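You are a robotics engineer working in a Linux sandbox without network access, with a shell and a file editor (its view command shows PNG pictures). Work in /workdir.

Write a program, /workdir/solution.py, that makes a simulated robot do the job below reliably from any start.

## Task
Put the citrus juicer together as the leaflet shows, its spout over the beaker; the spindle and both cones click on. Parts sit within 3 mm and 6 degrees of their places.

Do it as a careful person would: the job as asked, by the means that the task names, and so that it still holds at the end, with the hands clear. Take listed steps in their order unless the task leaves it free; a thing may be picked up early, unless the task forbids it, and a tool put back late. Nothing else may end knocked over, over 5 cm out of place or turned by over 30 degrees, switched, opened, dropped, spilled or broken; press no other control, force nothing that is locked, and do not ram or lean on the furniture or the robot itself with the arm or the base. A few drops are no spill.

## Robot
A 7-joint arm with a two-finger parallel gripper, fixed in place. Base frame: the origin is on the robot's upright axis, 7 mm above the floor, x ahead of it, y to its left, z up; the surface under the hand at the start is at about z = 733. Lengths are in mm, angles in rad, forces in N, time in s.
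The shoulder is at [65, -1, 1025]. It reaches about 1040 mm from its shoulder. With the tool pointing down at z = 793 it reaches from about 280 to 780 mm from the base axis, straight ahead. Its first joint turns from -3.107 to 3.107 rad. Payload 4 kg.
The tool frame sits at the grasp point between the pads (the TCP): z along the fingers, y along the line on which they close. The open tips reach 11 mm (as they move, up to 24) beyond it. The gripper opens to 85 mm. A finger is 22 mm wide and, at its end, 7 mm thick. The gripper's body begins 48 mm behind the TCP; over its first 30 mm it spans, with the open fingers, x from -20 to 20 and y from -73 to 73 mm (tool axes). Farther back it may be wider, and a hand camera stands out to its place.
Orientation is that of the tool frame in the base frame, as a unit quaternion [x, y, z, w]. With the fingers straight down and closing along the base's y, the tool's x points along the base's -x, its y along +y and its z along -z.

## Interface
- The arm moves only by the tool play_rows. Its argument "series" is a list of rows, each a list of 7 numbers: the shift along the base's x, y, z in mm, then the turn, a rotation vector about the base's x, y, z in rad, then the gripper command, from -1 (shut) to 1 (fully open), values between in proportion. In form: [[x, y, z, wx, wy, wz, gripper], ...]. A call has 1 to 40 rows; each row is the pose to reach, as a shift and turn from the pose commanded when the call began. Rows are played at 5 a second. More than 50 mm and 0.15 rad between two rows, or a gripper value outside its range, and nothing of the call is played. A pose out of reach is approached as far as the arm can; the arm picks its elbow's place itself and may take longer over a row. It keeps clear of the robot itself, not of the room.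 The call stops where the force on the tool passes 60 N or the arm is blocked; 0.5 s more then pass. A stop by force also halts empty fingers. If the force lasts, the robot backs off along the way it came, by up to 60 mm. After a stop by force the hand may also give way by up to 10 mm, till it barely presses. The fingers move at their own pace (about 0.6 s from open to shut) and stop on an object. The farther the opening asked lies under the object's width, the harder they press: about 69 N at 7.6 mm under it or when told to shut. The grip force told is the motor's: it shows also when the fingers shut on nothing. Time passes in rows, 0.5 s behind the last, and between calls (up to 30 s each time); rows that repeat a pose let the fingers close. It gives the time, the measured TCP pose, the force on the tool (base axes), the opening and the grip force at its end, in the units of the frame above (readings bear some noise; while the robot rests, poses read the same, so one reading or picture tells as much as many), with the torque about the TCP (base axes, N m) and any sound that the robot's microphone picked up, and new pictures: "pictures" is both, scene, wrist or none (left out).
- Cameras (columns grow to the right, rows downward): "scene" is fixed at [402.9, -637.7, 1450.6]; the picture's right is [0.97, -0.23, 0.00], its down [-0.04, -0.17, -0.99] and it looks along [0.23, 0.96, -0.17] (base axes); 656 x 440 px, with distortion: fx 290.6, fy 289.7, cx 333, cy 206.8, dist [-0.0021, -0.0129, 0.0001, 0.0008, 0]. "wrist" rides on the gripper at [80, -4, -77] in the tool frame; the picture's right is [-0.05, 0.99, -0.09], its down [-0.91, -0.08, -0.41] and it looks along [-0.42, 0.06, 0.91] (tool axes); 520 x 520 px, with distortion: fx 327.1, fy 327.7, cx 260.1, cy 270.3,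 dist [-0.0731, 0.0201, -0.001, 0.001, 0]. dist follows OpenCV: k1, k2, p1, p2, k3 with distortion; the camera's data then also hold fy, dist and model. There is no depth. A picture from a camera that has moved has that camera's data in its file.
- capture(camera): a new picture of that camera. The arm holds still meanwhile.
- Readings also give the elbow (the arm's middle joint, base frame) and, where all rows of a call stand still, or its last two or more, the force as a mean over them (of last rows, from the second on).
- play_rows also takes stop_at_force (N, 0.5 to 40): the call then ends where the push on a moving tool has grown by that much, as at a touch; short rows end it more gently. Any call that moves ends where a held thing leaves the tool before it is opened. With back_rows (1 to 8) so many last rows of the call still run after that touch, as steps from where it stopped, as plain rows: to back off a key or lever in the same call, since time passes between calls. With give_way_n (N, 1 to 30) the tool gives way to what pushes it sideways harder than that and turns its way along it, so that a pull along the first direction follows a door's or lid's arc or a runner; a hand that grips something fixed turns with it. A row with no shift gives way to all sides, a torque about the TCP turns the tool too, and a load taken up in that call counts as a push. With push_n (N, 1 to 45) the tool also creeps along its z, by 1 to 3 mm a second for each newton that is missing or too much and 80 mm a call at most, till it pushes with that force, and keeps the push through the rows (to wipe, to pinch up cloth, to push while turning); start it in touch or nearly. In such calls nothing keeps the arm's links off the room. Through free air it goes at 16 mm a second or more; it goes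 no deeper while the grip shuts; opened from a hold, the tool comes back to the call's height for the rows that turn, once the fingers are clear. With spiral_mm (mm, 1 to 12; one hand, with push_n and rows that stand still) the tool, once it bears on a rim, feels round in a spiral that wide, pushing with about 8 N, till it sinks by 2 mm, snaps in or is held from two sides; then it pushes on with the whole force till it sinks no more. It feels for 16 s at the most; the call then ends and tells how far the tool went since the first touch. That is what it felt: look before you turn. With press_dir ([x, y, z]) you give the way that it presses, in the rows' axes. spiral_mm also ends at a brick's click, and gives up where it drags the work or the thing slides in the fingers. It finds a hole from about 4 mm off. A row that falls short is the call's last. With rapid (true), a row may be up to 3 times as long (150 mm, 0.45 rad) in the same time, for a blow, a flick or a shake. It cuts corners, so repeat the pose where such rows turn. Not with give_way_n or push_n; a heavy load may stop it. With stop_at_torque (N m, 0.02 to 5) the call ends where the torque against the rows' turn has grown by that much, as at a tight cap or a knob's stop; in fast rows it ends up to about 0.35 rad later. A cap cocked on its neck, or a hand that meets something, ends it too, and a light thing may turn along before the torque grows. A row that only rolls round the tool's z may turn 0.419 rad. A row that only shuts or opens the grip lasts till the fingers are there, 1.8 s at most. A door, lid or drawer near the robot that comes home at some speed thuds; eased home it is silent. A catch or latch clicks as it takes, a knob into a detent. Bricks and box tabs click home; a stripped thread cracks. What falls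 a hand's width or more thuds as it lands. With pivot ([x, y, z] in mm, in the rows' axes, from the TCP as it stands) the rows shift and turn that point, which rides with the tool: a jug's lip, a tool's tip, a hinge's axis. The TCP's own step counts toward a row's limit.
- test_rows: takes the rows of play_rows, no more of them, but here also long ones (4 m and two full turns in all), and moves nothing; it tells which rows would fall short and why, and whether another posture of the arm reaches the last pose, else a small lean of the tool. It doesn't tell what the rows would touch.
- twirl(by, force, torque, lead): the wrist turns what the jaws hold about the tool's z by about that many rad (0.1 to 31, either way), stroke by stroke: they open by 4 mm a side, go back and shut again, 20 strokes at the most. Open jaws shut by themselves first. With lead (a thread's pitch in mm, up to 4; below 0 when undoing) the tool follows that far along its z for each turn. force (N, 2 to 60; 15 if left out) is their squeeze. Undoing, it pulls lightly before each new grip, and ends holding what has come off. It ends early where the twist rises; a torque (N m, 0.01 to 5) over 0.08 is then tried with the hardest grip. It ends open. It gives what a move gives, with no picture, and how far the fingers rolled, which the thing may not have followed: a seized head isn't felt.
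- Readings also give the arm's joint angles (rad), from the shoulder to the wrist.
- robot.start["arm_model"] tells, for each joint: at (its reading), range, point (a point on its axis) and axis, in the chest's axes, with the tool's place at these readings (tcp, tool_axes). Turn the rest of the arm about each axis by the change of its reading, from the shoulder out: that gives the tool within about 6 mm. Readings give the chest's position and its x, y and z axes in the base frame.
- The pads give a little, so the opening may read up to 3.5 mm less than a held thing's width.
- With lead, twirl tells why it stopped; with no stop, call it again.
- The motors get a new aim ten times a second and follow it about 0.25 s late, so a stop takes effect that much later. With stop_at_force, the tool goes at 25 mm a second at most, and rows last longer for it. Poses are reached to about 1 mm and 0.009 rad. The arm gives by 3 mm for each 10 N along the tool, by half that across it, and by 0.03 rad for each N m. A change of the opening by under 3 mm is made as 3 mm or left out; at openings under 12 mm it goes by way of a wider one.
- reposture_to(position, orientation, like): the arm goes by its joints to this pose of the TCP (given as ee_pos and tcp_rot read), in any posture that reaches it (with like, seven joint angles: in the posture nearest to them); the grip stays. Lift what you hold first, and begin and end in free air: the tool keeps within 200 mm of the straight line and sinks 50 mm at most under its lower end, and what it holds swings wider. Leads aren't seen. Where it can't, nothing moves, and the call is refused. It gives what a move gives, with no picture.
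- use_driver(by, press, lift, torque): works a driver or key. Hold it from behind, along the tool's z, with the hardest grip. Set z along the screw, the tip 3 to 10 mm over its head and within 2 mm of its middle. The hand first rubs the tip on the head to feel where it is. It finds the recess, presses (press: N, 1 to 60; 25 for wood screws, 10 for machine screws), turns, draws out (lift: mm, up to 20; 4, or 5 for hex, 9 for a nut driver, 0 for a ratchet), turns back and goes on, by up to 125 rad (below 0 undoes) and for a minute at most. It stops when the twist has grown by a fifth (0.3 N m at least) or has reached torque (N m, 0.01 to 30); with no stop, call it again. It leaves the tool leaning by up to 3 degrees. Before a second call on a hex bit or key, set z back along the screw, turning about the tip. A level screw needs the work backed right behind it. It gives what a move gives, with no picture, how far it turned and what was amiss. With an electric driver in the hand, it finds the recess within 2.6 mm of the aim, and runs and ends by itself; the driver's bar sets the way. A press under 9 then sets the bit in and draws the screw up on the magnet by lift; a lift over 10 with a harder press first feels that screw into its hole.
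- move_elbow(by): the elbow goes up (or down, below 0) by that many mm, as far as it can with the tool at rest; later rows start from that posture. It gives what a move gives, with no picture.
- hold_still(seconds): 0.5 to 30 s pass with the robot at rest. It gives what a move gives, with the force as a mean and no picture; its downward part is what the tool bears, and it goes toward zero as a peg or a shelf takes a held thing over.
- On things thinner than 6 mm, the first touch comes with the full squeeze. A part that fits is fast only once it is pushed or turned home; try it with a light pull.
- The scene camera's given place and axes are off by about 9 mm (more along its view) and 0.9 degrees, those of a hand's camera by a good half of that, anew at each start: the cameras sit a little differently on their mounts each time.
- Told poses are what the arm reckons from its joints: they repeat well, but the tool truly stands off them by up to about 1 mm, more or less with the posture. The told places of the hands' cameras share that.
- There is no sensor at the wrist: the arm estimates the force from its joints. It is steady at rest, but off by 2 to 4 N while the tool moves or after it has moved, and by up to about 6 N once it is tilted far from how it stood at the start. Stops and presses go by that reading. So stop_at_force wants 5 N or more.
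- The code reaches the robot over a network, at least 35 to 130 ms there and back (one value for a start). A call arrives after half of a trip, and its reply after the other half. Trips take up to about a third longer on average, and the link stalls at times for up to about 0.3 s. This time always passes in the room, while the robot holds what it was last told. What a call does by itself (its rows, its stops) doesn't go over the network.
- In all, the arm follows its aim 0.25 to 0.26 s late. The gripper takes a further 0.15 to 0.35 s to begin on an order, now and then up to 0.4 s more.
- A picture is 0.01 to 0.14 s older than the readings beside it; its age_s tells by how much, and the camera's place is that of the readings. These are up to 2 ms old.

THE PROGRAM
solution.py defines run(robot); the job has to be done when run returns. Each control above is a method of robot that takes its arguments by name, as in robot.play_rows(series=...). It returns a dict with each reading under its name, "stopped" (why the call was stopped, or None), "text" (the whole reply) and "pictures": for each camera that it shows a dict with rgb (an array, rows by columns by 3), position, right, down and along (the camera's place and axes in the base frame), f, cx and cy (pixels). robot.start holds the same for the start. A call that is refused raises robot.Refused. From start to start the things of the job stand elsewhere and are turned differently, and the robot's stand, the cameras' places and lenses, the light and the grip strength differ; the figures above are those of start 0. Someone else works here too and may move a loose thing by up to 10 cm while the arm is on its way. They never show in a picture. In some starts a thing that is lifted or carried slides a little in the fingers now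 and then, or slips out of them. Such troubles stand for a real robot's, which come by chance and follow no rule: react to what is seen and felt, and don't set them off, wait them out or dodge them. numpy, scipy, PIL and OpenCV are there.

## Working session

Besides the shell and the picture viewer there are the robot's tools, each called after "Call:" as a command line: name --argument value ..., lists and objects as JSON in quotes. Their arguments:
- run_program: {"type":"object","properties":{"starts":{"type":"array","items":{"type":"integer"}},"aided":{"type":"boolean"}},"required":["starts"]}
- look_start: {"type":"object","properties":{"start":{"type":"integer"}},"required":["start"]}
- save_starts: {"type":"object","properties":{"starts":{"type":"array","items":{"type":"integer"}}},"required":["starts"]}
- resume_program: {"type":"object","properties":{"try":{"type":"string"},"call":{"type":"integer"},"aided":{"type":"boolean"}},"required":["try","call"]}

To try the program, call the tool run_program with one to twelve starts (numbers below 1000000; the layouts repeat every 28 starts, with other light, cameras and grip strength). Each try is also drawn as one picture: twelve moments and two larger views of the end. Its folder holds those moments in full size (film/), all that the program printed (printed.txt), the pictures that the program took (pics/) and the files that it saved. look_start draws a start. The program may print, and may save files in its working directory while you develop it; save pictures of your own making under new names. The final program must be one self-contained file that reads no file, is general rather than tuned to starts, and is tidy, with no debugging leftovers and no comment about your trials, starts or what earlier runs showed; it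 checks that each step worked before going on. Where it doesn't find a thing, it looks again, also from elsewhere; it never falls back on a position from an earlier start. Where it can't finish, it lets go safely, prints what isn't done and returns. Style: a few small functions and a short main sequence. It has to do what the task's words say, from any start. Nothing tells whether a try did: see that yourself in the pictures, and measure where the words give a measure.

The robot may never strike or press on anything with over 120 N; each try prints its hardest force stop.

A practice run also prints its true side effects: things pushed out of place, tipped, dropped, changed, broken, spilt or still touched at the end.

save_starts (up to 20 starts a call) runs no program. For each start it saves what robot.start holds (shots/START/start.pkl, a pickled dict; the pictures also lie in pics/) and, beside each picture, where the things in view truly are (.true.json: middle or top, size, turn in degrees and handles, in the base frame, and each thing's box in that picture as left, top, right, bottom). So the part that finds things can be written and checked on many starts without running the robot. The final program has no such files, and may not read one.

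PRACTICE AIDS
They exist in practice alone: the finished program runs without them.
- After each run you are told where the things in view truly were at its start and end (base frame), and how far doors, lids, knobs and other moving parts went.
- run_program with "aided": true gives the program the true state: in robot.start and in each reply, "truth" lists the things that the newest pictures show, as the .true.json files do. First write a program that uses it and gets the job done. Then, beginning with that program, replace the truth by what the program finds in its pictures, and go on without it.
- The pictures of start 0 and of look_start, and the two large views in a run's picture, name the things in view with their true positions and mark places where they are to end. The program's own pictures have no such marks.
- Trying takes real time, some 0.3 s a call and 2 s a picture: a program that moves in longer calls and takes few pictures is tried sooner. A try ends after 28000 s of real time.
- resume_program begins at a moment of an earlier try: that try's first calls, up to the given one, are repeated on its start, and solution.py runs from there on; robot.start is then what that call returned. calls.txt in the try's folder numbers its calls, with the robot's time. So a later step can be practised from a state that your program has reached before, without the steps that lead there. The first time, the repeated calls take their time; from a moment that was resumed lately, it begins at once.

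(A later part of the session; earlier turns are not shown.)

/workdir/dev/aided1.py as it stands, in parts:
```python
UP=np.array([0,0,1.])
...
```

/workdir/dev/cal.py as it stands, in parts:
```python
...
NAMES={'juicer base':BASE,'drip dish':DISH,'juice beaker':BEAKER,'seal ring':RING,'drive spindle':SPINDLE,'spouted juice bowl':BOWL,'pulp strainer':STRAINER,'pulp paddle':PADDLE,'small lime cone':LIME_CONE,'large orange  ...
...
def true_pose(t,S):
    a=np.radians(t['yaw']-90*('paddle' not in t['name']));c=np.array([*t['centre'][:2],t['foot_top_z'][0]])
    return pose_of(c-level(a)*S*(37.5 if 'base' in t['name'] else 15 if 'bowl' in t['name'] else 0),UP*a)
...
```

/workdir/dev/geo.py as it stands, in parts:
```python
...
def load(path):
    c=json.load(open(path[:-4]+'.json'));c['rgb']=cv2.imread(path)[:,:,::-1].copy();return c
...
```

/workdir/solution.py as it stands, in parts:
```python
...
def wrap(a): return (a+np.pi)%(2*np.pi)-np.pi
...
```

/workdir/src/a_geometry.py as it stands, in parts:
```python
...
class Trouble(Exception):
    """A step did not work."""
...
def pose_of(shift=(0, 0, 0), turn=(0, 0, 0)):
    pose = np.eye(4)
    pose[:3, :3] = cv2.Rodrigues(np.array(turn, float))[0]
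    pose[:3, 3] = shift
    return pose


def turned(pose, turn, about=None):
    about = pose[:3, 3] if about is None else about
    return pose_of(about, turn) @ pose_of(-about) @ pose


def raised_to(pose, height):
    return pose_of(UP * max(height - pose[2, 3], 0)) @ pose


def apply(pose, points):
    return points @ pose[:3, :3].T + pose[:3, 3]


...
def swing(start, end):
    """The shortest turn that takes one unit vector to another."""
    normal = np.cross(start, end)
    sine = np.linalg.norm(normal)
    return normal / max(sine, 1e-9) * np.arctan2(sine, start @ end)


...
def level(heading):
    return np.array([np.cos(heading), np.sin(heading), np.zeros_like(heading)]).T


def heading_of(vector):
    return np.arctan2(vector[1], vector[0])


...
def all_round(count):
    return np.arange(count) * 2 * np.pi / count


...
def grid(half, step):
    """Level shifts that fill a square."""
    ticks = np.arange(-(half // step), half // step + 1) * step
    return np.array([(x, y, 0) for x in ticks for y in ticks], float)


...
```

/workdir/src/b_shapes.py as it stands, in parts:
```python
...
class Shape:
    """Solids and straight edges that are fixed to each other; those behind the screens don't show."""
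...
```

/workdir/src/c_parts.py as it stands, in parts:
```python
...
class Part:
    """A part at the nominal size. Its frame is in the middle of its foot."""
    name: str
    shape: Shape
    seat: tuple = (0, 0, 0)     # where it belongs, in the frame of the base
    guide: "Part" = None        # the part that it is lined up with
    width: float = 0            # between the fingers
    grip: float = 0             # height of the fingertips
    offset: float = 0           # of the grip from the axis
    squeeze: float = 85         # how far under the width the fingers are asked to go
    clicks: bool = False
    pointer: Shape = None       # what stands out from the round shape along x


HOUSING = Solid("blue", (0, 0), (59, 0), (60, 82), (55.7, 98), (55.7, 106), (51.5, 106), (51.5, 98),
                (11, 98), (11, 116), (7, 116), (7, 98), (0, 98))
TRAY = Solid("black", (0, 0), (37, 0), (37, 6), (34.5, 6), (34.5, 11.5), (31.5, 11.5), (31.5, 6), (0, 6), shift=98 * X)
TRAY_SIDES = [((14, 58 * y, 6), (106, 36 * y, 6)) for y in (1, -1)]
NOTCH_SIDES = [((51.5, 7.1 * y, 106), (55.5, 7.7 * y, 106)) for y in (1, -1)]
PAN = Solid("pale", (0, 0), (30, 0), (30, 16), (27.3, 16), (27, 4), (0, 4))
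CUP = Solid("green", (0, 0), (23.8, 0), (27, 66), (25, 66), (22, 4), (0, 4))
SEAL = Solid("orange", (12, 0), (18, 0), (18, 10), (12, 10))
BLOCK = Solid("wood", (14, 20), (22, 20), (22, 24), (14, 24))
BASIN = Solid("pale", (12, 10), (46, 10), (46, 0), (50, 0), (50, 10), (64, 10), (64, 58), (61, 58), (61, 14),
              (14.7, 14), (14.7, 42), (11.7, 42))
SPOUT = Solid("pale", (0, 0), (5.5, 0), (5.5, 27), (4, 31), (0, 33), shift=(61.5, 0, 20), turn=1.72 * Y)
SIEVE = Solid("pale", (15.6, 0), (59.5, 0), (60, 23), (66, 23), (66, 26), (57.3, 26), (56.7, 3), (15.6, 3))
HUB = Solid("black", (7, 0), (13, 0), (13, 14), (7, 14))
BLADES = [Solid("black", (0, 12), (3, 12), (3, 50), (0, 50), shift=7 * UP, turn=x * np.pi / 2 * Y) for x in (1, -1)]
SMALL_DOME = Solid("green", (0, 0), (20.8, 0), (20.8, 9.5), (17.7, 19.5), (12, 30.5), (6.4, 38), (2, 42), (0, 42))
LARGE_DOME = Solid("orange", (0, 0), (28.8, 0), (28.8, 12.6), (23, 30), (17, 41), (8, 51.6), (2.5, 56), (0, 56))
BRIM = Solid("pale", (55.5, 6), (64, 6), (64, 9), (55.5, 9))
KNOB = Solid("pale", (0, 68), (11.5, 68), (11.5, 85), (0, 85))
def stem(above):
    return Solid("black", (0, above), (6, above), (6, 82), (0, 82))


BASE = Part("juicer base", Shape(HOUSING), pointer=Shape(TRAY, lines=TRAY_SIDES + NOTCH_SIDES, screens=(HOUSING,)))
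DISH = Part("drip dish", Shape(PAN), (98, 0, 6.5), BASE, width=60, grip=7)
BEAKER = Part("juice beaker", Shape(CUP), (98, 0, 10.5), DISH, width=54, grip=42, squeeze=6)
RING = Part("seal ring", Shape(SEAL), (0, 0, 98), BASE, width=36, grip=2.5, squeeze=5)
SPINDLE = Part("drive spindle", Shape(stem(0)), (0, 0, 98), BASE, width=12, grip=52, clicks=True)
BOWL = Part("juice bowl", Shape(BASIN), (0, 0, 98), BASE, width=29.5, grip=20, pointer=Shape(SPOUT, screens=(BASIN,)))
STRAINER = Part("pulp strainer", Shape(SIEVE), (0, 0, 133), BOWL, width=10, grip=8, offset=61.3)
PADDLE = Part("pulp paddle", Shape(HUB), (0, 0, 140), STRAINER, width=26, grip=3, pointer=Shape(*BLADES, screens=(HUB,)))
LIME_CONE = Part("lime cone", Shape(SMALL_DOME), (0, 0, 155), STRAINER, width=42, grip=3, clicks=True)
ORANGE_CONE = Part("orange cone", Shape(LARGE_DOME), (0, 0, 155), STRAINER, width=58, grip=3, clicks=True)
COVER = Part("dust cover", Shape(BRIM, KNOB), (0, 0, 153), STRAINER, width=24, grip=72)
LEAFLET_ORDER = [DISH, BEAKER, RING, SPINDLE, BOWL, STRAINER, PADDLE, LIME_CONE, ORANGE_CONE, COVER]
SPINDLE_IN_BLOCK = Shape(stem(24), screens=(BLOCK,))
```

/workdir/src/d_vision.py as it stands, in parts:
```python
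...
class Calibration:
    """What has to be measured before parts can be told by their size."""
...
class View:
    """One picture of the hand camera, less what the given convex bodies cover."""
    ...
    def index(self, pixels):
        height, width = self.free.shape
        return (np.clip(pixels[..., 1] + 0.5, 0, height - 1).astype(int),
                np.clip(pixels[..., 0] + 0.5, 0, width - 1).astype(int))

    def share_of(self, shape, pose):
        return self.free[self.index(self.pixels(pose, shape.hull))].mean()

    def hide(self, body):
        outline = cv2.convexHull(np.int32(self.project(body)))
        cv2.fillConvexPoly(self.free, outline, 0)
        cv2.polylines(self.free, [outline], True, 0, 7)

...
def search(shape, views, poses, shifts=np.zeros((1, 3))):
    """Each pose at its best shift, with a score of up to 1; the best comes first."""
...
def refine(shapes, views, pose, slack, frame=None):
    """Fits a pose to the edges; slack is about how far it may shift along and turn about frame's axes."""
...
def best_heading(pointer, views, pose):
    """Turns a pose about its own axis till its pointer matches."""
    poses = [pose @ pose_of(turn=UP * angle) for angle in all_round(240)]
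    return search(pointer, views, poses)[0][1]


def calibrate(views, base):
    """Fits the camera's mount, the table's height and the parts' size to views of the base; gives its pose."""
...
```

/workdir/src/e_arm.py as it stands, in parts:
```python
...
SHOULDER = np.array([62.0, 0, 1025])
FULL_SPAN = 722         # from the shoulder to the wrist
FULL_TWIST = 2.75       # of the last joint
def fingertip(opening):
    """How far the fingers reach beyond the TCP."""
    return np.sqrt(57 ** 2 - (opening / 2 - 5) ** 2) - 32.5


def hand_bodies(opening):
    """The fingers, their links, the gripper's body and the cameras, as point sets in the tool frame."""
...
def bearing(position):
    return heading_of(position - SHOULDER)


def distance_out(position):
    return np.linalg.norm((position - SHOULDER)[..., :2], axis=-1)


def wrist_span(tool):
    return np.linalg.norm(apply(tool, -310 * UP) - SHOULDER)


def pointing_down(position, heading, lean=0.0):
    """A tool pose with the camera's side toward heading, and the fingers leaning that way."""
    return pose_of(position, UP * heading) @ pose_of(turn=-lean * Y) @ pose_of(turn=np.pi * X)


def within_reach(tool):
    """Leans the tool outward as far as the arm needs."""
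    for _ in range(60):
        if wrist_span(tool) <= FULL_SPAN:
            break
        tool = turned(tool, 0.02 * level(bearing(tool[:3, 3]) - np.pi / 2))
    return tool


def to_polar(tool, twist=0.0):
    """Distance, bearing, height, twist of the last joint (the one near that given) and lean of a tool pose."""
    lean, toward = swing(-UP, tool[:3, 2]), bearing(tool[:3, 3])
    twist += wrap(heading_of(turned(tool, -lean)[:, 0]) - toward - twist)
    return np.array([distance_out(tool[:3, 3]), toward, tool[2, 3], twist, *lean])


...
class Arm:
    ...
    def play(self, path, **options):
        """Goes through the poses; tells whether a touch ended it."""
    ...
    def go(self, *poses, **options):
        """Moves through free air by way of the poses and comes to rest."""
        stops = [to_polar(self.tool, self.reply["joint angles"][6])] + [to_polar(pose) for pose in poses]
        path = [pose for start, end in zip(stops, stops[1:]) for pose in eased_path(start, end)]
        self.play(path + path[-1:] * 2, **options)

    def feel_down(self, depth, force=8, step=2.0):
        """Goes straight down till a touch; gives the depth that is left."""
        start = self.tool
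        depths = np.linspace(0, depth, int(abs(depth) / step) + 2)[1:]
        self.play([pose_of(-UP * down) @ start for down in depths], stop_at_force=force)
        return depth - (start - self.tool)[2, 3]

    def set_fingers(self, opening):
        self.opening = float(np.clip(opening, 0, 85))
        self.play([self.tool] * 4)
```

```bash
cd /workdir && python - <<'E'
s=open('src/e_arm.py').read()
s=s.replace('def within_reach(tool):','def within_reach(tool, about=None):').replace("- np.pi / 2))\n    return tool","- np.pi / 2), about)\n    return tool")
s=s.replace('''    def set_fingers''','''    def viewpoint(self, target, twist, lean, distance=0.0):
        """The tool pose from which the camera has the target before it at that distance."""
        sight = apply(self.camera, distance * np.array([0, -0.2, 1]))
        return within_reach(pointing_down(target, bearing(target) + twist, lean) @ pose_of(-sight), target)

    def set_fingers''')
open('src/e_arm.py','w').write(s)
s=open('src/c_parts.py').read()
a=s.index('BASE = Part')
s=s[:a]+'''BASE = Part("juicer base", Shape(HOUSING), pointer=Shape(TRAY, lines=TRAY_SIDES + NOTCH_SIDES, screens=(HOUSING,)))
DISH = Part("drip dish", Shape(PAN), (98, 0, 6.5), BASE, sink=5, width=60, grip=7)
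BEAKER = Part("juice beaker", Shape(CUP), (98, 0, 10.5), DISH, sink=12, width=54, grip=42, squeeze=6)
RING = Part("seal ring", Shape(SEAL), (0, 0, 98), BASE, sink=18, width=36, grip=2, squeeze=5)
SPINDLE = Part("drive spindle", Shape(stem(0)), (0, 0, 98), BASE, sink=18, width=12, grip=52, clicks=True,
               seated=Shape(stem(56)))
BOWL = Part("juice bowl", Shape(BASIN), (0, 0, 98), BASE, sink=8, width=29.5, grip=20,
            pointer=Shape(SPOUT, screens=(BASIN,)))
STRAINER = Part("pulp strainer", Shape(SIEVE), (0, 0, 133), BOWL, sink=23, width=10, grip=8, offset=61.3)
PADDLE = Part("pulp paddle", Shape(HUB), (0, 0, 140), SPINDLE, sink=40, width=26, grip=2,
              pointer=Shape(*BLADES, screens=(HUB,)))
LIME_CONE = Part("lime cone", Shape(SMALL_DOME), (0, 0, 155), SPINDLE, sink=25, width=42, grip=2, clicks=True)
ORANGE_CONE = Part("orange cone", Shape(LARGE_DOME), (0, 0, 155), LIME_CONE, sink=20, width=58, grip=2, clicks=True)
COVER = Part("dust cover", Shape(BRIM, KNOB), (0, 0, 153), STRAINER, sink=6, width=24, grip=71)
LEAFLET_ORDER = [DISH, BEAKER, RING, SPINDLE, BOWL, STRAINER, PADDLE, LIME_CONE, ORANGE_CONE, COVER]
SPINDLE_IN_BLOCK = Shape(stem(24), screens=(BLOCK,))


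'''
s=s.replace('''    width: float = 0 ''','''    sink: float = 0             # how deep it goes in
    width: float = 0 ''').replace('''along x
''','''along x
    seated: Shape = None        # what shows of it in the juicer, if not all
''')
open('src/c_parts.py','w').write(s)
E
cat > src/f_scene.py <<'E'
# ---------------------------------------------------------------- keeping track of the parts

FOUND = 0.3     # least score of a match


class Scene:
    """Where the parts are: loose, in the hand or fitted."""

    def __init__(self, arm):
        self.arm, self.calibration = arm, Calibration(np.eye(4))
        self.poses, self.fitted = {}, [BASE]
        self.held, self.in_hand = None, None

    @property
    def scale(self):
        return self.calibration.scale

    @property
    def table(self):
        return self.calibration.table

    @property
    def loose(self):
        return [part for part in LEAFLET_ORDER if part not in self.fitted and part is not self.held]

    @property
    def anchor(self):
        """The uppermost wide part of the juicer."""
        return [part for part in self.fitted if part.shape.radius > 50][-1]

    def body(self, part, pose=None):
        hull = np.vstack([shape.hull for shape in (part.shape, part.pointer) if shape])
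        return apply(self.poses[part] if pose is None else pose, hull * self.scale)

    def seat(self, part):
        seat = self.poses[BASE] @ pose_of(np.multiply(part.seat, self.scale))
        if part.guide is not BASE:
            seat[:2, 3] = self.poses[part.guide][:2, 3]
        return seat

    def obstacles(self, parts):
        """Upright cylinders round the parts' solids, as rows of x, y, radius and top."""
        rows = []
        for part in parts:
            for solid in part.shape.solids + (part.pointer.solids if part.pointer else ()):
                points = apply(self.poses[part], solid.hull * self.scale)
                middle, radius = cv2.minEnclosingCircle(np.float32(points[:, :2]))
                rows.append((*middle, radius, (self.body(part) if part is COVER else points)[:, 2].max()))
        return np.array(rows)

    def way_to(self, tool):
        """Up, across above all the parts, and down."""
        hang = 40
        if self.held:
            hang = max(pose[2, 3] - self.body(self.held, pose @ self.in_hand)[:, 2].min()
                       for pose in (tool, self.arm.tool))
        height = max((self.body(part)[:, 2].max() for part in self.poses), default=self.table + 200) + hang + 25
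        return raised_to(self.arm.tool, height), raised_to(tool, height), tool

    def look(self, *way):
        self.arm.go(*way, pictures="wrist")
        fingers = [apply(self.arm.tool, body) for body in hand_bodies(self.arm.width)[:8]]
        view = View(self.arm.reply["pictures"]["wrist"], self.calibration, fingers)
        if self.held:
            self.see_held(view)
        return view

    def look_down(self, position, height=320, lean=0.35):
        eye = position * (1, 1, 0) + UP * (self.table + height)
        return self.look(*self.way_to(self.arm.viewpoint(eye, 0, lean)))

    def sweep(self, bearings, distance):
        if abs(bearings[-1] - bearing(self.arm.tool[:3, 3])) < abs(bearings[0] - bearing(self.arm.tool[:3, 3])):
            bearings = bearings[::-1]
        return [self.look_down(SHOULDER + distance * level(toward), 470, 0.55) for toward in bearings]

    def tiles(self, middle, radius):
        return [pose_of((middle + shift) * (1, 1, 0) + UP * self.table) for shift in grid(radius, 80)
                if np.linalg.norm(shift) <= radius + 40 and 190 < distance_out(middle + shift) < 980]

    def survey(self):
        """Finds the base, calibrates on it, and finds the other parts round it."""
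        for distance in (490, 620, 400):
            views = self.sweep(np.linspace(-1.6, 1.6, 8), distance)
            shifts = np.vstack([grid(40, 3) + UP * rise for rise in (-24, 0, 24)])
            score, base = max((search(BASE.shape, [view], self.tiles(view.told[:3, 3], 320), shifts)[0]
                               for view in views), key=lambda entry: entry[0])
            if score > 0.2:
                break
        else:
            raise Trouble("the juicer base is nowhere to be seen")
        base[2, 3] = self.table
        for stance in ((2.5, 0.1, 200), (1.3, 0.45, 280), (0, -0.1, 220), (0, 0.7, 240), (-1.3, 0, 200), (-2.5, 0.3, 280)):
            views.append(self.look(self.arm.viewpoint(apply(base, 100 * UP), *stance)))
        self.poses[BASE] = calibrate([view for view in views if view.share_of(BASE.shape, base) > 0.8], base)
        self.identify(views, {part: self.tiles(base[:3, 3], 560) for part in self.loose})

    def candidates(self, part, views, tiles):
        shape, rest = (SPINDLE_IN_BLOCK, pose_of(4 * UP)) if part is SPINDLE else (part.shape, np.eye(4))
        return [(score, part, shape, pose)
                for score, pose in search(shape, views, [tile @ rest for tile in tiles], grid(40, 2))]

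    def identify(self, views, places):
        """Gives each part the best match among its places that no other part has taken; tells which it found."""
        candidates = [entry for part, tiles in places.items() for entry in self.candidates(part, views, tiles)]
        known = [part for part in self.poses if part not in places]
        for score, part, shape, pose in sorted(candidates, key=lambda entry: -entry[0]):
            if score < FOUND or part in known:
                continue
            taken = self.obstacles(known)
            if all(np.linalg.norm(taken[:, :2] - pose[:2, 3], axis=1) > np.maximum(taken[:, 2], shape.radius)):
                self.poses[part] = self.settled(part, shape, views, pose)
                known.append(part)
        return [part for part in places if part in known]

    def settled(self, part, shape, views, pose):
        pose = refine([shape], views, pose, (5, 5, 0, 0, 0, 0))
        if part.pointer:
            pose = refine([shape, part.pointer], views, best_heading(part.pointer, views, pose), (5, 5, 0, 0, 0, 0.1))
        return pose

    def views_of(self, part):
        """From above; from three sides where a spout or tray may hide behind the part."""
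        position = self.poses[part][:3, 3]
        offsets = 55 * level(bearing(position) + all_round(3)) if part in (BASE, BOWL) else [0]
        return [self.look_down(position + offset, 320 + position[2] - self.table) for offset in offsets]

    def locate(self, part):
        """Looks at a loose part and its neighbours anew, and all over the table if it has gone."""
        for distance in (480, 650, 380, None):
            if part in self.poses:
                views = self.views_of(part)
                shown = [other for other in self.loose if other in self.poses and
                         (other is part or max(view.share_of(other.shape, self.poses[other]) for view in views) > 0.8)]
                if part in self.identify(views, {other: self.tiles(self.poses[other][:3, 3], 160) for other in shown}):
                    return
                del self.poses[part]
            if distance:
                base = self.poses[BASE][:3, 3]
                views = self.sweep(np.clip(bearing(base) + np.linspace(-0.8, 0.8, 5), -1.7, 1.7), distance)
                self.identify(views, {other: self.tiles(base, 640) for other in self.loose})
        raise Trouble(f"the {part.name} is nowhere to be seen")

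    def track(self, part, shape, view):
        """The level shift of a part from where it was last seen, if it is still about there."""
        score, pose = search(shape, [view], [self.poses[part]], grid(5, 1))[0]
        if score < 0.2:
            raise Trouble(f"the {part.name} is not where it was")
        return refine([shape], [view], pose, (5, 5, 0, 0, 0, 0)) @ np.linalg.inv(self.poses[part])

    def track_juicer(self, view, guide):
        self.move_juicer(self.track(self.anchor, self.anchor.shape, view))
        if guide is not self.anchor:
            self.poses[guide] = refine([guide.seated or guide.shape], [view], self.poses[guide], (1, 1, 0, 0, 0, 0))

    def move_juicer(self, motion):
        for part in self.fitted:
            self.poses[part] = motion @ self.poses[part]

    def see_held(self, view):
        """Measures how the held part sits in the fingers, and leaves it out of the view."""
        part, tool = self.held, self.arm.tool
        pads = tool @ pose_of(UP * (fingertip(self.arm.width) - 10))
        pads = turned(pads, swing(pads[:3, 2], -UP))
        droops = np.linspace(-0.35, 0.35, 29) if part.offset else [0]
        poses = [turned(tool @ self.in_hand, pads[:3, 0] * droop, pads[:3, 3]) for droop in droops]
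        score, pose = search(part.shape, [view], poses, UP * np.arange(-12, 4, 0.5)[:, None])[0]
        self.held_score = score
        pose = refine([part.shape], [view], pose, (1, 1, 2, 0.03, 0.03, 0), pads)
        self.in_hand = np.linalg.inv(tool) @ pose
        view.hide(apply(pose, part.shape.hull * self.scale))


E
cat > src/g_job.py <<'E'
# ---------------------------------------------------------------- choosing a grip

UNFIT = 100     # cost of a pose that the arm can't take


def opening_for(scene, part):
    return part.width * scene.scale + 14


def awkwardness(tool):
    """The cost of a tool pose for the arm."""
    span, (distance, _, _, twist, *_) = wrist_span(tool), to_polar(tool)
    return (UNFIT * (span > FULL_SPAN or abs(twist) > FULL_TWIST) + 0.3 * abs(twist)
            + (max(0, span - 690) ** 2 + max(0, 300 - span) ** 2 + max(0, 270 - distance) ** 2) / 200)


def crowding(scene, tool, hand, obstacles, position):
    """The cost of coming near the obstacles, or the leaflet, which leans back from beyond the parts."""
    points = apply(tool, hand)
    aside = np.linalg.norm(points[:, None, :2] - obstacles[:, :2], axis=2) - obstacles[:, 2]
    gap = np.maximum(aside, points[:, 2:] - obstacles[:, 3]).min()
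    beyond = distance_out(points) - max(distance_out(position) + 45, 600) - 0.5 * (points[:, 2] - scene.table)
    return (max(0, 20 - gap) ** 2 + max(0, beyond.max()) ** 2) / 40 + 10 * max(0, 4 - gap)


def hover_pose(scene, part, tool):
    """From here the camera sees the seat past the held part."""
    back = (40 + 0.6 * part.shape.radius) * np.cross(UP, tool[:3, 1])
    rise = scene.body(scene.fitted[-1])[:, 2].max() - scene.seat(part)[2, 3]
    return pose_of(UP * max(rise, 40) - back) @ tool


def best_placing(scene, part, in_hand):
    """The cheapest tool pose that seats a part which is held like this, and its cost."""
    seat, hand = scene.seat(part), np.vstack(hand_bodies(opening_for(scene, part)))
    obstacles = scene.obstacles([other for other in scene.poses if other is not part])
    obstacles = obstacles[np.linalg.norm(obstacles[:, :2] - seat[:2, 3], axis=1) > 60]
    options = []
    for spin in [0.0] if part is BOWL else all_round(36):
        tool = seat @ pose_of(turn=UP * spin) @ np.linalg.inv(in_hand)
        cost = (awkwardness(pose_of(UP * (part.sink + 30)) @ tool) + 0.05 * awkwardness(hover_pose(scene, part, tool))
                + crowding(scene, tool, hand, obstacles, seat[:3, 3]))
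        options.append((cost, tool))
    return min(options, key=lambda option: option[0])


def grip_on(scene, part, spin, lean, side):
    """The tool pose of a grip, in the part's frame."""
    height = part.grip * scene.scale + 11 * abs(np.sin(lean)) + 6 * np.cos(lean)
    pads = pointing_down(UP * height, spin, lean)
    return pads @ pose_of((0, side * part.offset * scene.scale, 6 - fingertip(part.width * scene.scale)))


def best_grip(scene, part):
    """The grip that suits both the part's place and its seat, and its cost."""
    pose, hand = scene.poses[part], np.vstack(hand_bodies(opening_for(scene, part)))
    obstacles = scene.obstacles([other for other in scene.poses if other is not part])
    spins = [spin for spin in all_round(36) if part is not PADDLE or abs(np.sin(spin)) < 0.55]
    options = []
    for lean in np.arange(-0.3, 0.81, 0.1):
        for side in (1, -1) if part.offset else (0,):
            picks = []
            for spin in spins:
                grip = grip_on(scene, part, spin, lean, side)
                cost = max(awkwardness(pose @ grip), awkwardness(pose_of(UP * 45) @ pose @ grip))
                picks.append((cost + crowding(scene, pose @ grip, hand, obstacles, pose[:3, 3]), grip))
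            for cost, grip in picks if part is BOWL else [min(picks, key=lambda pick: pick[0])]:
                cost += best_placing(scene, part, np.linalg.inv(grip))[0]
                options.append((cost + max(6 * lean, -12 * lean), grip))
    return min(options, key=lambda option: option[0])


# ---------------------------------------------------------------- the job

def pick_up(scene, part, grip):
    arm = scene.arm
    arm.opening = min(opening_for(scene, part), 85)
    above = pose_of(UP * ((part.shape.height - part.grip) * scene.scale + 15))
    view = scene.look(*scene.way_to(above @ scene.poses[part] @ grip))
    pose = scene.track(part, SPINDLE_IN_BLOCK if part is SPINDLE else part.shape, view) @ scene.poses[part]
    scene.poses[part] = pose
    arm.go(above @ pose @ grip)
    if arm.feel_down(above[2, 3], force=10, step=4) > 4:
        raise Trouble(f"the hand met something above the {part.name}")
    arm.set_fingers(part.width * scene.scale - part.squeeze)
    if abs(arm.width - part.width * scene.scale + 1) > 3.5:
        raise Trouble(f"the fingers missed the {part.name}")
    scene.held, scene.in_hand = part, np.linalg.inv(arm.tool) @ scene.poses.pop(part)


def line_up(scene, part):
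    """Carries the part to the juicer and looks at both; gives the tool pose that seats it."""
    tool = best_placing(scene, part, scene.in_hand)[1]
    spin = heading_of((np.linalg.inv(scene.seat(part)) @ tool @ scene.in_hand)[:, 0])
    scene.track_juicer(scene.look(*scene.way_to(hover_pose(scene, part, tool))[:2]), part.guide)
    return scene.seat(part) @ pose_of(turn=UP * spin) @ np.linalg.inv(scene.in_hand)


def lower_into_seat(scene, part, tool):
    """Lowers the part by touch; where it lands on a rim, tries again a little to the side."""
    arm, above = scene.arm, pose_of(UP * (part.sink * scene.scale + 9))
    arm.go(*scene.way_to(tool)[:2])
    arm.feel_down(arm.tool[2, 3] - (above @ tool)[2, 3], step=4)
    nudges = [0 * X] + [tool[:3, :3] @ level(angle) * (1, 1, 0) * size for size in (1.1, 2.2)
                        for angle in all_round(6)[[0, 3, 1, 4, 2, 5]]]
    for nudge in nudges:
        aim = raised_to(pose_of(nudge) @ tool, arm.tool[2, 3] + 3 * nudge.any())
        arm.go(aim)
        arm.go(aim)
        left, progress = arm.feel_down(arm.tool[2, 3] - tool[2, 3] + 8, step=1.5), np.inf
        while left > 9.5 and progress > 1:
            progress = left - arm.feel_down(left, force=10, step=1.5)
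            left -= progress
        if left - 8 < min(4.5, 0.55 * part.sink):
            return
    raise Trouble(f"the {part.name} does not go in")


def let_go(scene):
    part, arm = scene.held, scene.arm
    scene.poses[part], scene.held = arm.tool @ scene.in_hand, None
    arm.set_fingers(opening_for(scene, part))
    arm.go(scene.way_to(arm.tool)[0])


def check_seated(scene, part, tool):
    view, shape = scene.look(*scene.way_to(hover_pose(scene, part, tool))[:2]), part.seated or part.shape
    seat = scene.seat(part) @ pose_of(turn=UP * heading_of((np.linalg.inv(scene.seat(part)) @ scene.poses[part])[:, 0]))
    score, pose = search(shape, [view], [seat], np.vstack([grid(4, 1) + UP * rise for rise in range(-2, 30, 2)]))[0]
    pose = refine([shape], [view], pose, (2, 2, 3, 0.03, 0.03, 0))
    scene.checked = score, pose, seat
    seat[:2, 3] = refine([shape], [view], seat, (2, 2, 0, 0, 0, 0))[:2, 3]
    scene.poses[part] = seat


def click_home(scene, part):
    """Presses on the part's top with the shut fingers, harder step by step, till it clicks."""
    arm, top = scene.arm, apply(scene.poses[part], UP * part.shape.height * scene.scale)
    arm.set_fingers(0)
    tool = within_reach(pointing_down(top + 12 * UP, bearing(top)) @ pose_of(-UP * fingertip(0)), top + 12 * UP)
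    arm.go(*scene.way_to(tool))
    arm.feel_down(24)
    pressed = 0
    while not arm.clicked and arm.reply["ft_force"][2] < 49 and pressed < 36:
        arm.play([pose_of(-3 * UP) @ arm.tool])
        pressed += 3
    arm.go(pose_of(UP * (pressed + 20)) @ arm.tool)
    if not arm.clicked:
        raise Trouble(f"the {part.name} does not click on")


def fit(scene, part):
    scene.arm.opening = 85
    scene.locate(part)
    pick_up(scene, part, best_grip(scene, part)[1])
    tool = line_up(scene, part)
    scene.arm.clicked = False
    lower_into_seat(scene, part, tool)
    let_go(scene)
    check_seated(scene, part, tool)
    if part.clicks and not scene.arm.clicked:
        click_home(scene, part)
    scene.fitted.append(part)


def run(robot):
    scene = Scene(Arm(robot))
    scene.survey()
    for part in LEAFLET_ORDER:
        for _ in range(3):
            try:
                fit(scene, part)
                break
            except Trouble as trouble:
                print("TROUBLE", part.name, trouble)
                if "nowhere" in str(trouble) or "go in" in str(trouble):
                    return
                if scene.held:
                    let_go(scene)
                else:
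                    scene.arm.set_fingers(opening_for(scene, part))
    scene.arm.go(pose_of(UP * 60) @ scene.arm.tool)
E
cat > dev/plan.py <<'E'
from cal import *
TT=pickle.load(open('T.pkl','rb'))
for s in map(int,sys.argv[1:]):
    T=TT[s];S=T['juicer base']['size'][1]/195;sc=Scene(None);sc.calibration.scale=S;sc.calibration.table=T['juicer base']['foot_top_z'][0]
    sc.poses={p:true_pose(T[n],S) for n,p in NAMES.items()};t0=time.time();o=[]
    for p in LEAFLET_ORDER:
        c,g=best_grip(sc,p);a=sc.poses[p]@g;b=best_placing(sc,p,np.linalg.inv(g))[1]
        w=apply(a,-310*UP);pole=np.hypot(w[0]+75,w[1]-190)
        o.append(f'{c:3.0f} {np.arcsin(g[2,0]):4.1f}'+('P%d'%pole if pole<170 else ''))
        sc.poses[p]=sc.seat(p);sc.fitted.append(p)
    print(f'{s:2}',round(distance_out(sc.poses[BASE][:3,3])),' |'.join(o),round(time.time()-t0))
E
cd dev;export OMP_NUM_THREADS=1; python plan.py $(seq 0 15) > /tmp/a.txt & python plan.py $(seq 16 31) > /tmp/b.txt; wait; cat /tmp/a.txt /tmp/b.txt
```

```text
 0 665   5  0.6 |  0  0.0 |  0  0.0 |  1  0.1 |  1  0.0 |  0  0.0 |  1  0.1 |  1  0.1 |  2  0.3 |  3  0.5 3
 1 670  75  0.8 |  5  0.2 |  0  0.0 |  1  0.1 |  1  0.0 |  0  0.0 |  1  0.1 |  2  0.3 |  1  0.1 |  4  0.7 3
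 2 555   2  0.2 |  0  0.0 |  0  0.0 |  0  0.0 |  1  0.0 |  0  0.0 |  0  0.0 |  0  0.0 |  0  0.0 |  0  0.0 3
 3 577  12 -0.2 |  0  0.0 |  0  0.0 |  0  0.0 |  1  0.2 |  0  0.0 |  0  0.0 |  0  0.0 |  0  0.0 |  0  0.0 3
 4 433   4  0.4 |  2  0.2 |  1  0.1 |  0  0.0 |  0  0.0 |  0  0.0 |  0  0.0 |  0  0.0 |  0  0.0 |  3  0.4 3
 5 550   7 -0.3 |  4 -0.2 |  0  0.0 |  0  0.0 |  1  0.0 |  0  0.0 |  0  0.0 |  0  0.0 |  0  0.0 |  4  0.6 3
 6 508   6 -0.3 |  0  0.0 |  0  0.0 |  0  0.0 |  0  0.0 |  0  0.0 |  0  0.0 |  1  0.0 |  0  0.0 |  1  0.2 3
 7 669   2  0.3 |  0  0.0 |  0  0.0 |  1  0.1 |  2  0.2 |  0  0.0 |  1  0.1 |  1  0.1 |  1  0.1 |  1  0.2 3
 8 470   5  0.4 |  0  0.0 |  1  0.0 |  0  0.0 |  0  0.0 |  0  0.0 |  1  0.0 |  0  0.0 |  1  0.1 |  1  0.2 3
 9 678   3  0.3 |  0  0.0 |  1  0.1 |  1  0.1 |  2  0.2 |  0  0.0 |  1  0.1 |  1  0.1 |  1  0.1 |  1  0.2 3
10 537  11  0.2 |  0  0.0 |  0  0.0 |  0  0.0 |  7  0.7 |  0  0.0 |  0  0.0 |  0  0.0 |  0  0.0 |  0  0.0 3
11 682   3  0.4 |  0  0.0 |  1  0.1 |  1  0.1 |  3  0.2 |  0  0.0 |  2  0.1 |  1  0.1 |  1  0.1 |  4  0.6 3
12 615  11  0.6 |  0  0.0 |  0  0.0 |  0  0.0 |  3  0.5 |  0  0.0 |  0  0.0 | 21  0.8 |  0  0.0 |  0  0.0 3
13 617   2  0.3 |  1  0.0 |  0  0.0 |  0  0.0 |  0  0.0 |  0  0.0 |  0  0.0 |  0  0.0 |  0  0.0 |  0  0.0 3
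14 633   3  0.4 |  0  0.0 |  4  0.5 |  0  0.0 |  1  0.0 |  0  0.0 |158  0.1 |  6  0.7 |  0  0.0 |  2  0.3 3
15 601   6  0.4 |  0  0.0 |  0  0.0 |  0  0.0 |  2  0.2 |  0  0.0 |  0  0.0 |  1  0.1 |  0  0.0 |  0  0.0 3
16 562   3  0.4 |  0  0.0 |  3  0.5 |  0  0.0 |  4  0.5 |  0  0.0 |  1  0.0 |  0  0.0 | 12  0.2 |  0  0.0 3
17 516  10 -0.2 |  0  0.0 |  0  0.0 |  0  0.0 |  0  0.0 |  0  0.0 |  0  0.0 |  1  0.1 |  0  0.0 |  3  0.5 3
18 552  14 -0.2 |  0  0.0 |  0  0.0 |  1  0.1 |  3  0.4 |  0  0.0 |  0  0.0 |  1  0.0 |  0  0.0 |  0  0.0 3
19 661   2  0.3 |  0  0.0 |  0  0.0 |  1  0.1 |  0  0.0 |  2  0.3 |  1  0.1 |  6  0.6 |  1  0.1 |  1  0.2 3
20 550   3 -0.2 |  1  0.0 |  0  0.0 |  0  0.0 |  0  0.0 |  0  0.0 |  2  0.3 |  0  0.0 |  0  0.0 |  4  0.6 3
21 619   2  0.2 |  1  0.0 |  0  0.0 |  0  0.0 |  4  0.6 |  0  0.0 |  0  0.0 |  0  0.0 |  1  0.1 |  0  0.0 3
22 668   2  0.3 |  1  0.0 |  1  0.1 |  1  0.1 |  1  0.0 |  1  0.1 |  1  0.1 |  5  0.6 |  1  0.2 |  4  0.6 3
23 582  23 -0.1 |  1  0.2 |  1  0.0 |  0  0.0 |  0  0.0 |  0  0.0 |  0  0.0 |  1  0.2 |  1  0.1 |  2  0.4 3
24 653   2  0.3 |  0  0.0 |  0  0.0 |  0  0.0 |  0  0.0 |  0  0.0 |  0  0.0 |  0  0.0 |  0  0.0 |  3  0.5 3
25 633   3  0.3 |  0  0.0 |  0  0.0 |  2  0.4 |  1  0.1 |  0  0.0 |  0  0.0 |  0  0.0 |  0  0.0 |  1  0.1 3
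26 622   3  0.3 |  1  0.0 |  0  0.0 |  0  0.0 |  1  0.0 |  0  0.0 |  0  0.0 |  0  0.0 |  0  0.0 |  3  0.5 3
27 596   4  0.5 |  2  0.0 |  0  0.0 |  0  0.0 |  0  0.0 |  0  0.0 |  0  0.0 |  0  0.0 |  0  0.0 |  2  0.3 3
28 665   5  0.6 |  0  0.0 |  0  0.0 |  1  0.1 |  1  0.0 |  0  0.0 |  1  0.1 |  1  0.1 |  2  0.3 |  3  0.5 3
29 669  75  0.8 |  5  0.2 |  0  0.0 |  1  0.1 |  1  0.0 |  0  0.0 |  1  0.1 |  2  0.3 |  1  0.1 |  4  0.7 3
30 555   2  0.2 |  0  0.0 |  0  0.0 |  0  0.0 |  1  0.0 |  0  0.0 |  0  0.0 |  0  0.0 |  0  0.0 |  0  0.0 3
31 577  12 -0.2 |  0  0.0 |  0  0.0 |  0  0.0 |  1  0.2 |  0  0.0 |  0  0.0 |  0  0.0 |  0  0.0 |  0  0.0 3
```

```bash
cd /workdir && cat > dev/wrap.py <<'E'


# ---- development wrapper
import pickle, inspect, traceback, time
NAMES={'juicer base':BASE,'drip dish':DISH,'juice beaker':BEAKER,'seal ring':RING,'drive spindle':SPINDLE,'spouted juice bowl':BOWL,'pulp strainer':STRAINER,'pulp paddle':PADDLE,'small lime cone':LIME_CONE,'large orange cone':ORANGE_CONE,'dust cover':COVER}
_scene=[]
_init=Scene.__init__
def _i(self,*a): _init(self,*a); _scene.append(self)
Scene.__init__=_i
class Spy:
    def __init__(s,r): s.r,s.start,s.Refused,s.log=r,r.start,r.Refused,[dict(r.start,where=['start'],part='')]
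    def state(s):
        if _scene:
            c=_scene[0];s.log[-1]['state']=dict(poses={p.name:q.copy() for p,q in c.poses.items()},held=c.held and c.held.name,in_hand=c.in_hand,cal=(c.calibration.mount,c.scale,c.table),fitted=[p.name for p in c.fitted],checked=c.__dict__.pop('checked',None),held_score=c.__dict__.pop('held_score',None))
    def __getattr__(s,name):
        def f(**kw):
            s.state();r=getattr(s.r,name)(**kw);fr=inspect.currentframe().f_back;w=[];part=''
            while fr and fr.f_code.co_name!='run':
                w.append(fr.f_code.co_name);part=getattr(fr.f_locals.get('part'),'name',part);fr=fr.f_back
            s.log.append(dict(r,where=w,part=part,kw=kw,call=name));return r
        return f
_run=run
def run(robot):
    s=Spy(robot);t=time.time()
    try: _run(s)
    except Exception: print(traceback.format_exc()[-900:])
    s.state();pickle.dump(s.log,open('log.pkl','wb'));print('calls',len(s.log),'real',round(time.time()-t),'cpu',round(time.process_time()))
E
cat > dev/build.sh <<'E'
#!/bin/bash
cd /workdir; cat src/*.py > solution.py; [ "$1" = final ] || cat dev/wrap.py $2 >> solution.py; python -m py_compile solution.py; rm -rf __pycache__; wc -l solution.py
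E
chmod +x dev/build.sh; dev/build.sh dev
```

```text
902 solution.py
```

Call:
run_program --starts '[114,120,125,136]' --aided true

```text
start 114: the program ran to its end; ended at 466 s after 130 calls; force stops 0; side effects: none; picture: runs/011_start114/film.png
truly, at the start (base frame, mm): juicer base middle [399.0, 398.0, 796.0], turned -24.0 degrees; drip dish middle [487.0, 100.0, 749.0], turned 100.0 degrees; juice beaker middle [613.0, 119.0, 772.0], turned 33.0 degrees; seal ring middle [544.0, 439.0, 746.0], turned -98.0 degrees; spouted juice bowl middle [715.0, 231.0, 769.0], turned 59.0 degrees; pulp strainer middle [162.0, 394.0, 754.0], turned 59.0 degrees; pulp paddle middle [537.0, 56.0, 748.0], turned 28.0 degrees; dust cover middle [264.0, 553.0, 782.0], turned 142.0 degrees; drive spindle middle [565.0, 294.0, 784.0], turned 92.0 degrees; small lime cone middle [304.0, 222.0, 761.0], turned -71.0 degrees; large orange cone middle [443.0, 240.0, 768.0], turned -102.0 degrees
truly, at the end (base frame, mm): juicer base middle [399.0, 398.0, 796.0], turned -24.0 degrees; drip dish middle [376.0, 347.0, 756.0], turned -154.0 degrees; juice beaker middle [376.0, 347.0, 783.0], turned 79.0 degrees; seal ring middle [540.0, 424.0, 746.0], turned -97.0 degrees; spouted juice bowl middle [407.0, 419.0, 861.0], turned -24.0 degrees; pulp strainer middle [412.0, 430.0, 879.0], turned 35.0 degrees; pulp paddle middle [537.0, 56.0, 748.0], turned 28.0 degrees; dust cover middle [264.0, 553.0, 782.0], turned 142.0 degrees; drive spindle middle [413.0, 431.0, 872.0], turned 109.0 degrees; small lime cone middle [304.0, 222.0, 761.0], turned -71.0 degrees; large orange cone middle [443.0, 240.0, 768.0], turned -102.0 degrees; feeding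 flower middle [685.0, -66.0, 757.0], turned -178.0 degrees; spindle block middle [564.0, 293.0, 755.0], turned -28.0 degrees; feeding flower middle [732.0, -65.0, 757.0], turned -178.0 degrees; flower block middle [756.0, -64.0, 747.0], turned 2.0 degrees; feeding flower middle [780.0, -63.0, 757.0], turned -178.0 degrees
truly, parts that move: pizza box inner wall turns from 90 (shut) to 0 (open) degrees: 0 at the start, 0 to 0 on the way, 0 at the end; pizza box wall top turns from 90 (shut) to 0 (open) degrees: -0 at the start, -0 to -0 on the way, -0 at the end; pizza box left front ear turns from 90 (shut) to 0 (open) degrees: -0 at the start, -0 to -0 on the way, -0 at the end; pizza box front wall turns from 90 (shut) to 0 (open) degrees: -0 at the start, -0 to -0 on the way, -0 at the end; pizza box right front ear turns from 90 (shut) to 0 (open) degrees: -0 at the start, -0 to -0 on the way, -0 at the end
TROUBLE pulp paddle the pulp paddle is nowhere to be seen
calls 131 real 413 cpu 137

start 120: the program ran to its end; ended at 56 s after 13 calls; force stops 0; side effects: none; picture: runs/011_start120/film.png
truly, at the start (base frame, mm): juicer base middle [421.0, -252.0, 794.0], turned -86.0 degrees; drip dish middle [362.0, -159.0, 741.0], turned 162.0 degrees; juice beaker middle [614.0, -258.0, 767.0], turned -146.0 degrees; seal ring middle [286.0, -254.0, 738.0], turned 146.0 degrees; spouted juice bowl middle [480.0, -91.0, 763.0], turned -9.0 degrees; pulp strainer middle [324.0, 56.0, 747.0], turned 36.0 degrees; pulp paddle middle [527.0, -370.0, 740.0], turned -33.0 degrees; dust cover middle [575.0, -530.0, 778.0], turned 56.0 degrees; drive spindle middle [388.0, -392.0, 780.0], turned -71.0 degrees; small lime cone middle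 [297.0, -510.0, 755.0], turned 139.0 degrees; large orange cone middle [441.0, -589.0, 762.0], turned 110.0 degrees; spindle block middle [388.0, -392.0, 748.0], turned -123.0 degrees
truly, at the end (base frame, mm): juicer base middle [421.0, -252.0, 794.0], turned -86.0 degrees; drip dish middle [362.0, -159.0, 741.0], turned 162.0 degrees; juice beaker middle [614.0, -258.0, 767.0], turned -146.0 degrees; seal ring middle [286.0, -254.0, 738.0], turned 146.0 degrees; spouted juice bowl middle [480.0, -91.0, 763.0], turned -9.0 degrees; pulp strainer middle [324.0, 56.0, 747.0], turned 36.0 degrees; pulp paddle middle [527.0, -370.0, 740.0], turned -33.0 degrees; dust cover middle [575.0, -530.0, 778.0], turned 56.0 degrees; drive spindle middle [388.0, -392.0, 780.0], turned -71.0 degrees; small lime cone middle [297.0, -510.0, 755.0], turned 139.0 degrees; large orange cone middle [441.0, -589.0, 762.0], turned 110.0 degrees; spindle block middle [388.0, -392.0, 748.0], turned -123.0 degrees; juicer leaflet middle [773.0, -229.0, 866.0], turned -90.0 degrees
truly, parts that move: pizza box inner wall turns from 90 (shut) to 0 (open) degrees: 0 at the start, 0 to 0 on the way, 0 at the end; pizza box right front ear turns from 90 (shut) to 0 (open) degrees: -0 at the start, -0 to -0 on the way, -0 at the end; pizza box wall top turns from 90 (shut) to 0 (open) degrees: -0 at the start, -0 to -0 on the way, -0 at the end; pizza box front wall turns from 90 (shut) to 0 (open) degrees: -0 at the start, -0 to -0 on the way, -0 at the end; pizza box left side turns from 90 (shut) to 0 (open) degrees: 0 at the start, 0 to 0 on the way, 0 at the end; pizza box left front ear turns from 90 (shut) to 0 (open) degrees: -0 at the start, -0 to -0 on the way, -0 at the end;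 pizza box left back ear turns from 90 (shut) to 0 (open) degrees: 0 at the start, 0 to 0 on the way, 0 at the end
Traceback (most recent call last):
  File "solution.py", line 900, in run
    try: _run(s)
         ~~~~^^^
  File "solution.py", line 861, in run
    scene.survey()
    ~~~~~~~~~~~~^^
  File "solution.py", line 614, in survey
    views.append(self.look(self.arm.viewpoint(apply(base, 100 * UP), *stance)))
                 ~~~~~~~~~^^^^^^^^^^^^^^^^^^^^^^^^^^^^^^^^^^^^^^^^^^^^^^^^^^^^
  File "solution.py", line 581, in look
    self.arm.go(*way, pictures="wrist")
    ~~~~~~~~~~~^^^^^^^^^^^^^^^^^^^^^^^^
  File "solution.py", line 502, in go
    self.play(path + path[-1:] * 2, **options)
    ~~~~~~~~~^^^^^^^^^^^^^^^^^^^^^^^^^^^^^^^^^
  File "solution.py", line 495, in play
    raise Trouble(self.reply["stopped"] or "a pose is out of reach")
<run_path>.Trouble: a pose is out of reach

calls 14 real 38 cpu 6

start 125: the program ran to its end; ended at 274 s after 53 calls; force stops 0; side effects: none; picture: runs/011_start125/film.png
truly, at the start (base frame, mm): juicer base middle [604.0, 296.0, 796.0], turned -154.0 degrees; drip dish middle [291.0, 321.0, 747.0], turned -57.0 degrees; juice beaker middle [525.0, 7.0, 771.0], turned 128.0 degrees; seal ring middle [392.0, 314.0, 744.0], turned 137.0 degrees; spouted juice bowl middle [733.0, 119.0, 767.0], turned -163.0 degrees; pulp strainer middle [208.0, 463.0, 752.0], turned 103.0 degrees; pulp paddle middle [521.0, 135.0, 746.0], turned 122.0 degrees; dust cover middle [406.0, 562.0, 781.0], turned -60.0 degrees; drive spindle middle [401.0, 183.0, 783.0], turned 133.0 degrees; small lime cone middle [436.0, 432.0, 760.0], turned -153.0 degrees; large orange cone middle [525.0, 484.0,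 766.0], turned -119.0 degrees; spindle block middle [401.0, 183.0, 753.0], turned -64.0 degrees; feeding flower middle [635.0, -122.0, 756.0], turned 108.0 degrees; feeding flower middle [650.0, -170.0, 756.0], turned 108.0 degrees; flower block middle [658.0, -194.0, 746.0], turned -72.0 degrees; feeding flower middle [665.0, -218.0, 756.0], turned 108.0 degrees
truly, at the end (base frame, mm): juicer base middle [604.0, 296.0, 796.0], turned -154.0 degrees; drip dish middle [578.0, 349.0, 754.0], turned -151.0 degrees; juice beaker middle [600.0, 289.0, 872.0], turned -132.0 degrees; seal ring middle [392.0, 314.0, 744.0], turned 137.0 degrees; spouted juice bowl middle [733.0, 119.0, 767.0], turned -163.0 degrees; pulp strainer middle [208.0, 463.0, 752.0], turned 103.0 degrees; pulp paddle middle [521.0, 135.0, 746.0], turned 122.0 degrees; dust cover middle [406.0, 562.0, 781.0], turned -60.0 degrees; drive spindle middle [401.0, 183.0, 783.0], turned 133.0 degrees; small lime cone middle [436.0, 432.0, 760.0], turned -153.0 degrees; large orange cone middle [525.0, 484.0, 766.0], turned -119.0 degrees; feeding flower middle [635.0, -122.0, 756.0], turned 108.0 degrees; feeding flower middle [650.0, -170.0, 756.0], turned 108.0 degrees; feeding flower middle [665.0, -218.0, 756.0], turned 108.0 degrees; flower block middle [658.0, -194.0, 746.0], turned -72.0 degrees
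truly, parts that move: pizza box left front ear turns from 90 (shut) to 0 (open) degrees: -0 at the start, -0 to -0 on the way, -0 at the end; pizza box inner wall turns from 90 (shut) to 0 (open) degrees: 0 at the start, 0 to 0 on the way, 0 at the end; pizza box wall top turns from 90 (shut) to 0 (open) degrees: -0 at the start, -0 to -0 on the way, -0 at the end; pizza box front wall turns from 90 (shut) to 0 (open) degrees: -0 at the start, -0 to -0 on the way, -0 at the end; pizza box right front ear turns from 90 (shut) to 0 (open) degrees: -0 at the start, -0 to -0 on the way, -0 at the end
TROUBLE juice beaker the juicer base is not where it was
TROUBLE juice beaker the juice beaker is nowhere to be seen
calls 54 real 328 cpu 168

start 136: the program ran to its end; ended at 700 s after 228 calls; force stops 0; side effects: none; picture: runs/011_start136/film.png
truly, at the start (base frame, mm): juicer base middle [433.0, 493.0, 789.0], turned -34.0 degrees; drip dish middle [657.0, 474.0, 741.0], turned -115.0 degrees; juice beaker middle [431.0, 260.0, 765.0], turned 3.0 degrees; seal ring middle [272.0, 426.0, 738.0], turned 90.0 degrees; spouted juice bowl middle [687.0, 246.0, 761.0], turned -56.0 degrees; pulp strainer middle [271.0, 667.0, 746.0], turned 162.0 degrees; pulp paddle middle [519.0, 105.0, 740.0], turned -14.0 degrees; dust cover middle [422.0, 749.0, 775.0], turned 125.0 degrees; drive spindle middle [544.0, 284.0, 777.0], turned -14.0 degrees; small lime cone middle [327.0, 307.0, 754.0], turned -53.0 degrees; large orange cone middle [630.0, 383.0, 760.0], turned -36.0 degrees
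truly, at the end (base frame, mm): juicer base middle [433.0, 493.0, 789.0], turned -34.0 degrees; drip dish middle [401.0, 445.0, 748.0], turned -109.0 degrees; juice beaker middle [401.0, 445.0, 776.0], turned 19.0 degrees; spouted juice bowl middle [446.0, 511.0, 856.0], turned -32.0 degrees; pulp strainer middle [454.0, 524.0, 875.0], turned 158.0 degrees; pulp paddle middle [454.0, 524.0, 875.0], turned 27.0 degrees; dust cover middle [454.0, 525.0, 923.0], turned 122.0 degrees; large orange cone middle [453.0, 523.0, 910.0], turned -10.0 degrees; spindle block middle [544.0, 284.0, 747.0], turned -84.0 degrees
truly, parts that move: pizza box inner wall turns from 90 (shut) to 0 (open) degrees: 0 at the start, 0 to 0 on the way, 0 at the end; pizza box wall top turns from 90 (shut) to 0 (open) degrees: -0 at the start, -0 to -0 on the way, -0 at the end; pizza box front wall turns from 90 (shut) to 0 (open) degrees: -0 at the start, -0 to -0 on the way, -0 at the end; pizza box left front ear turns from 90 (shut) to 0 (open) degrees: -0 at the start, -0 to -0 on the way, -0 at the end; pizza box right front ear turns from 90 (shut) to 0 (open) degrees: -0 at the start, -0 to -0 on the way, -0 at the end
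TROUBLE seal ring the fingers missed the seal ring
TROUBLE seal ring the fingers missed the seal ring
TROUBLE seal ring the fingers missed the seal ring
calls 229 real 574 cpu 147
```

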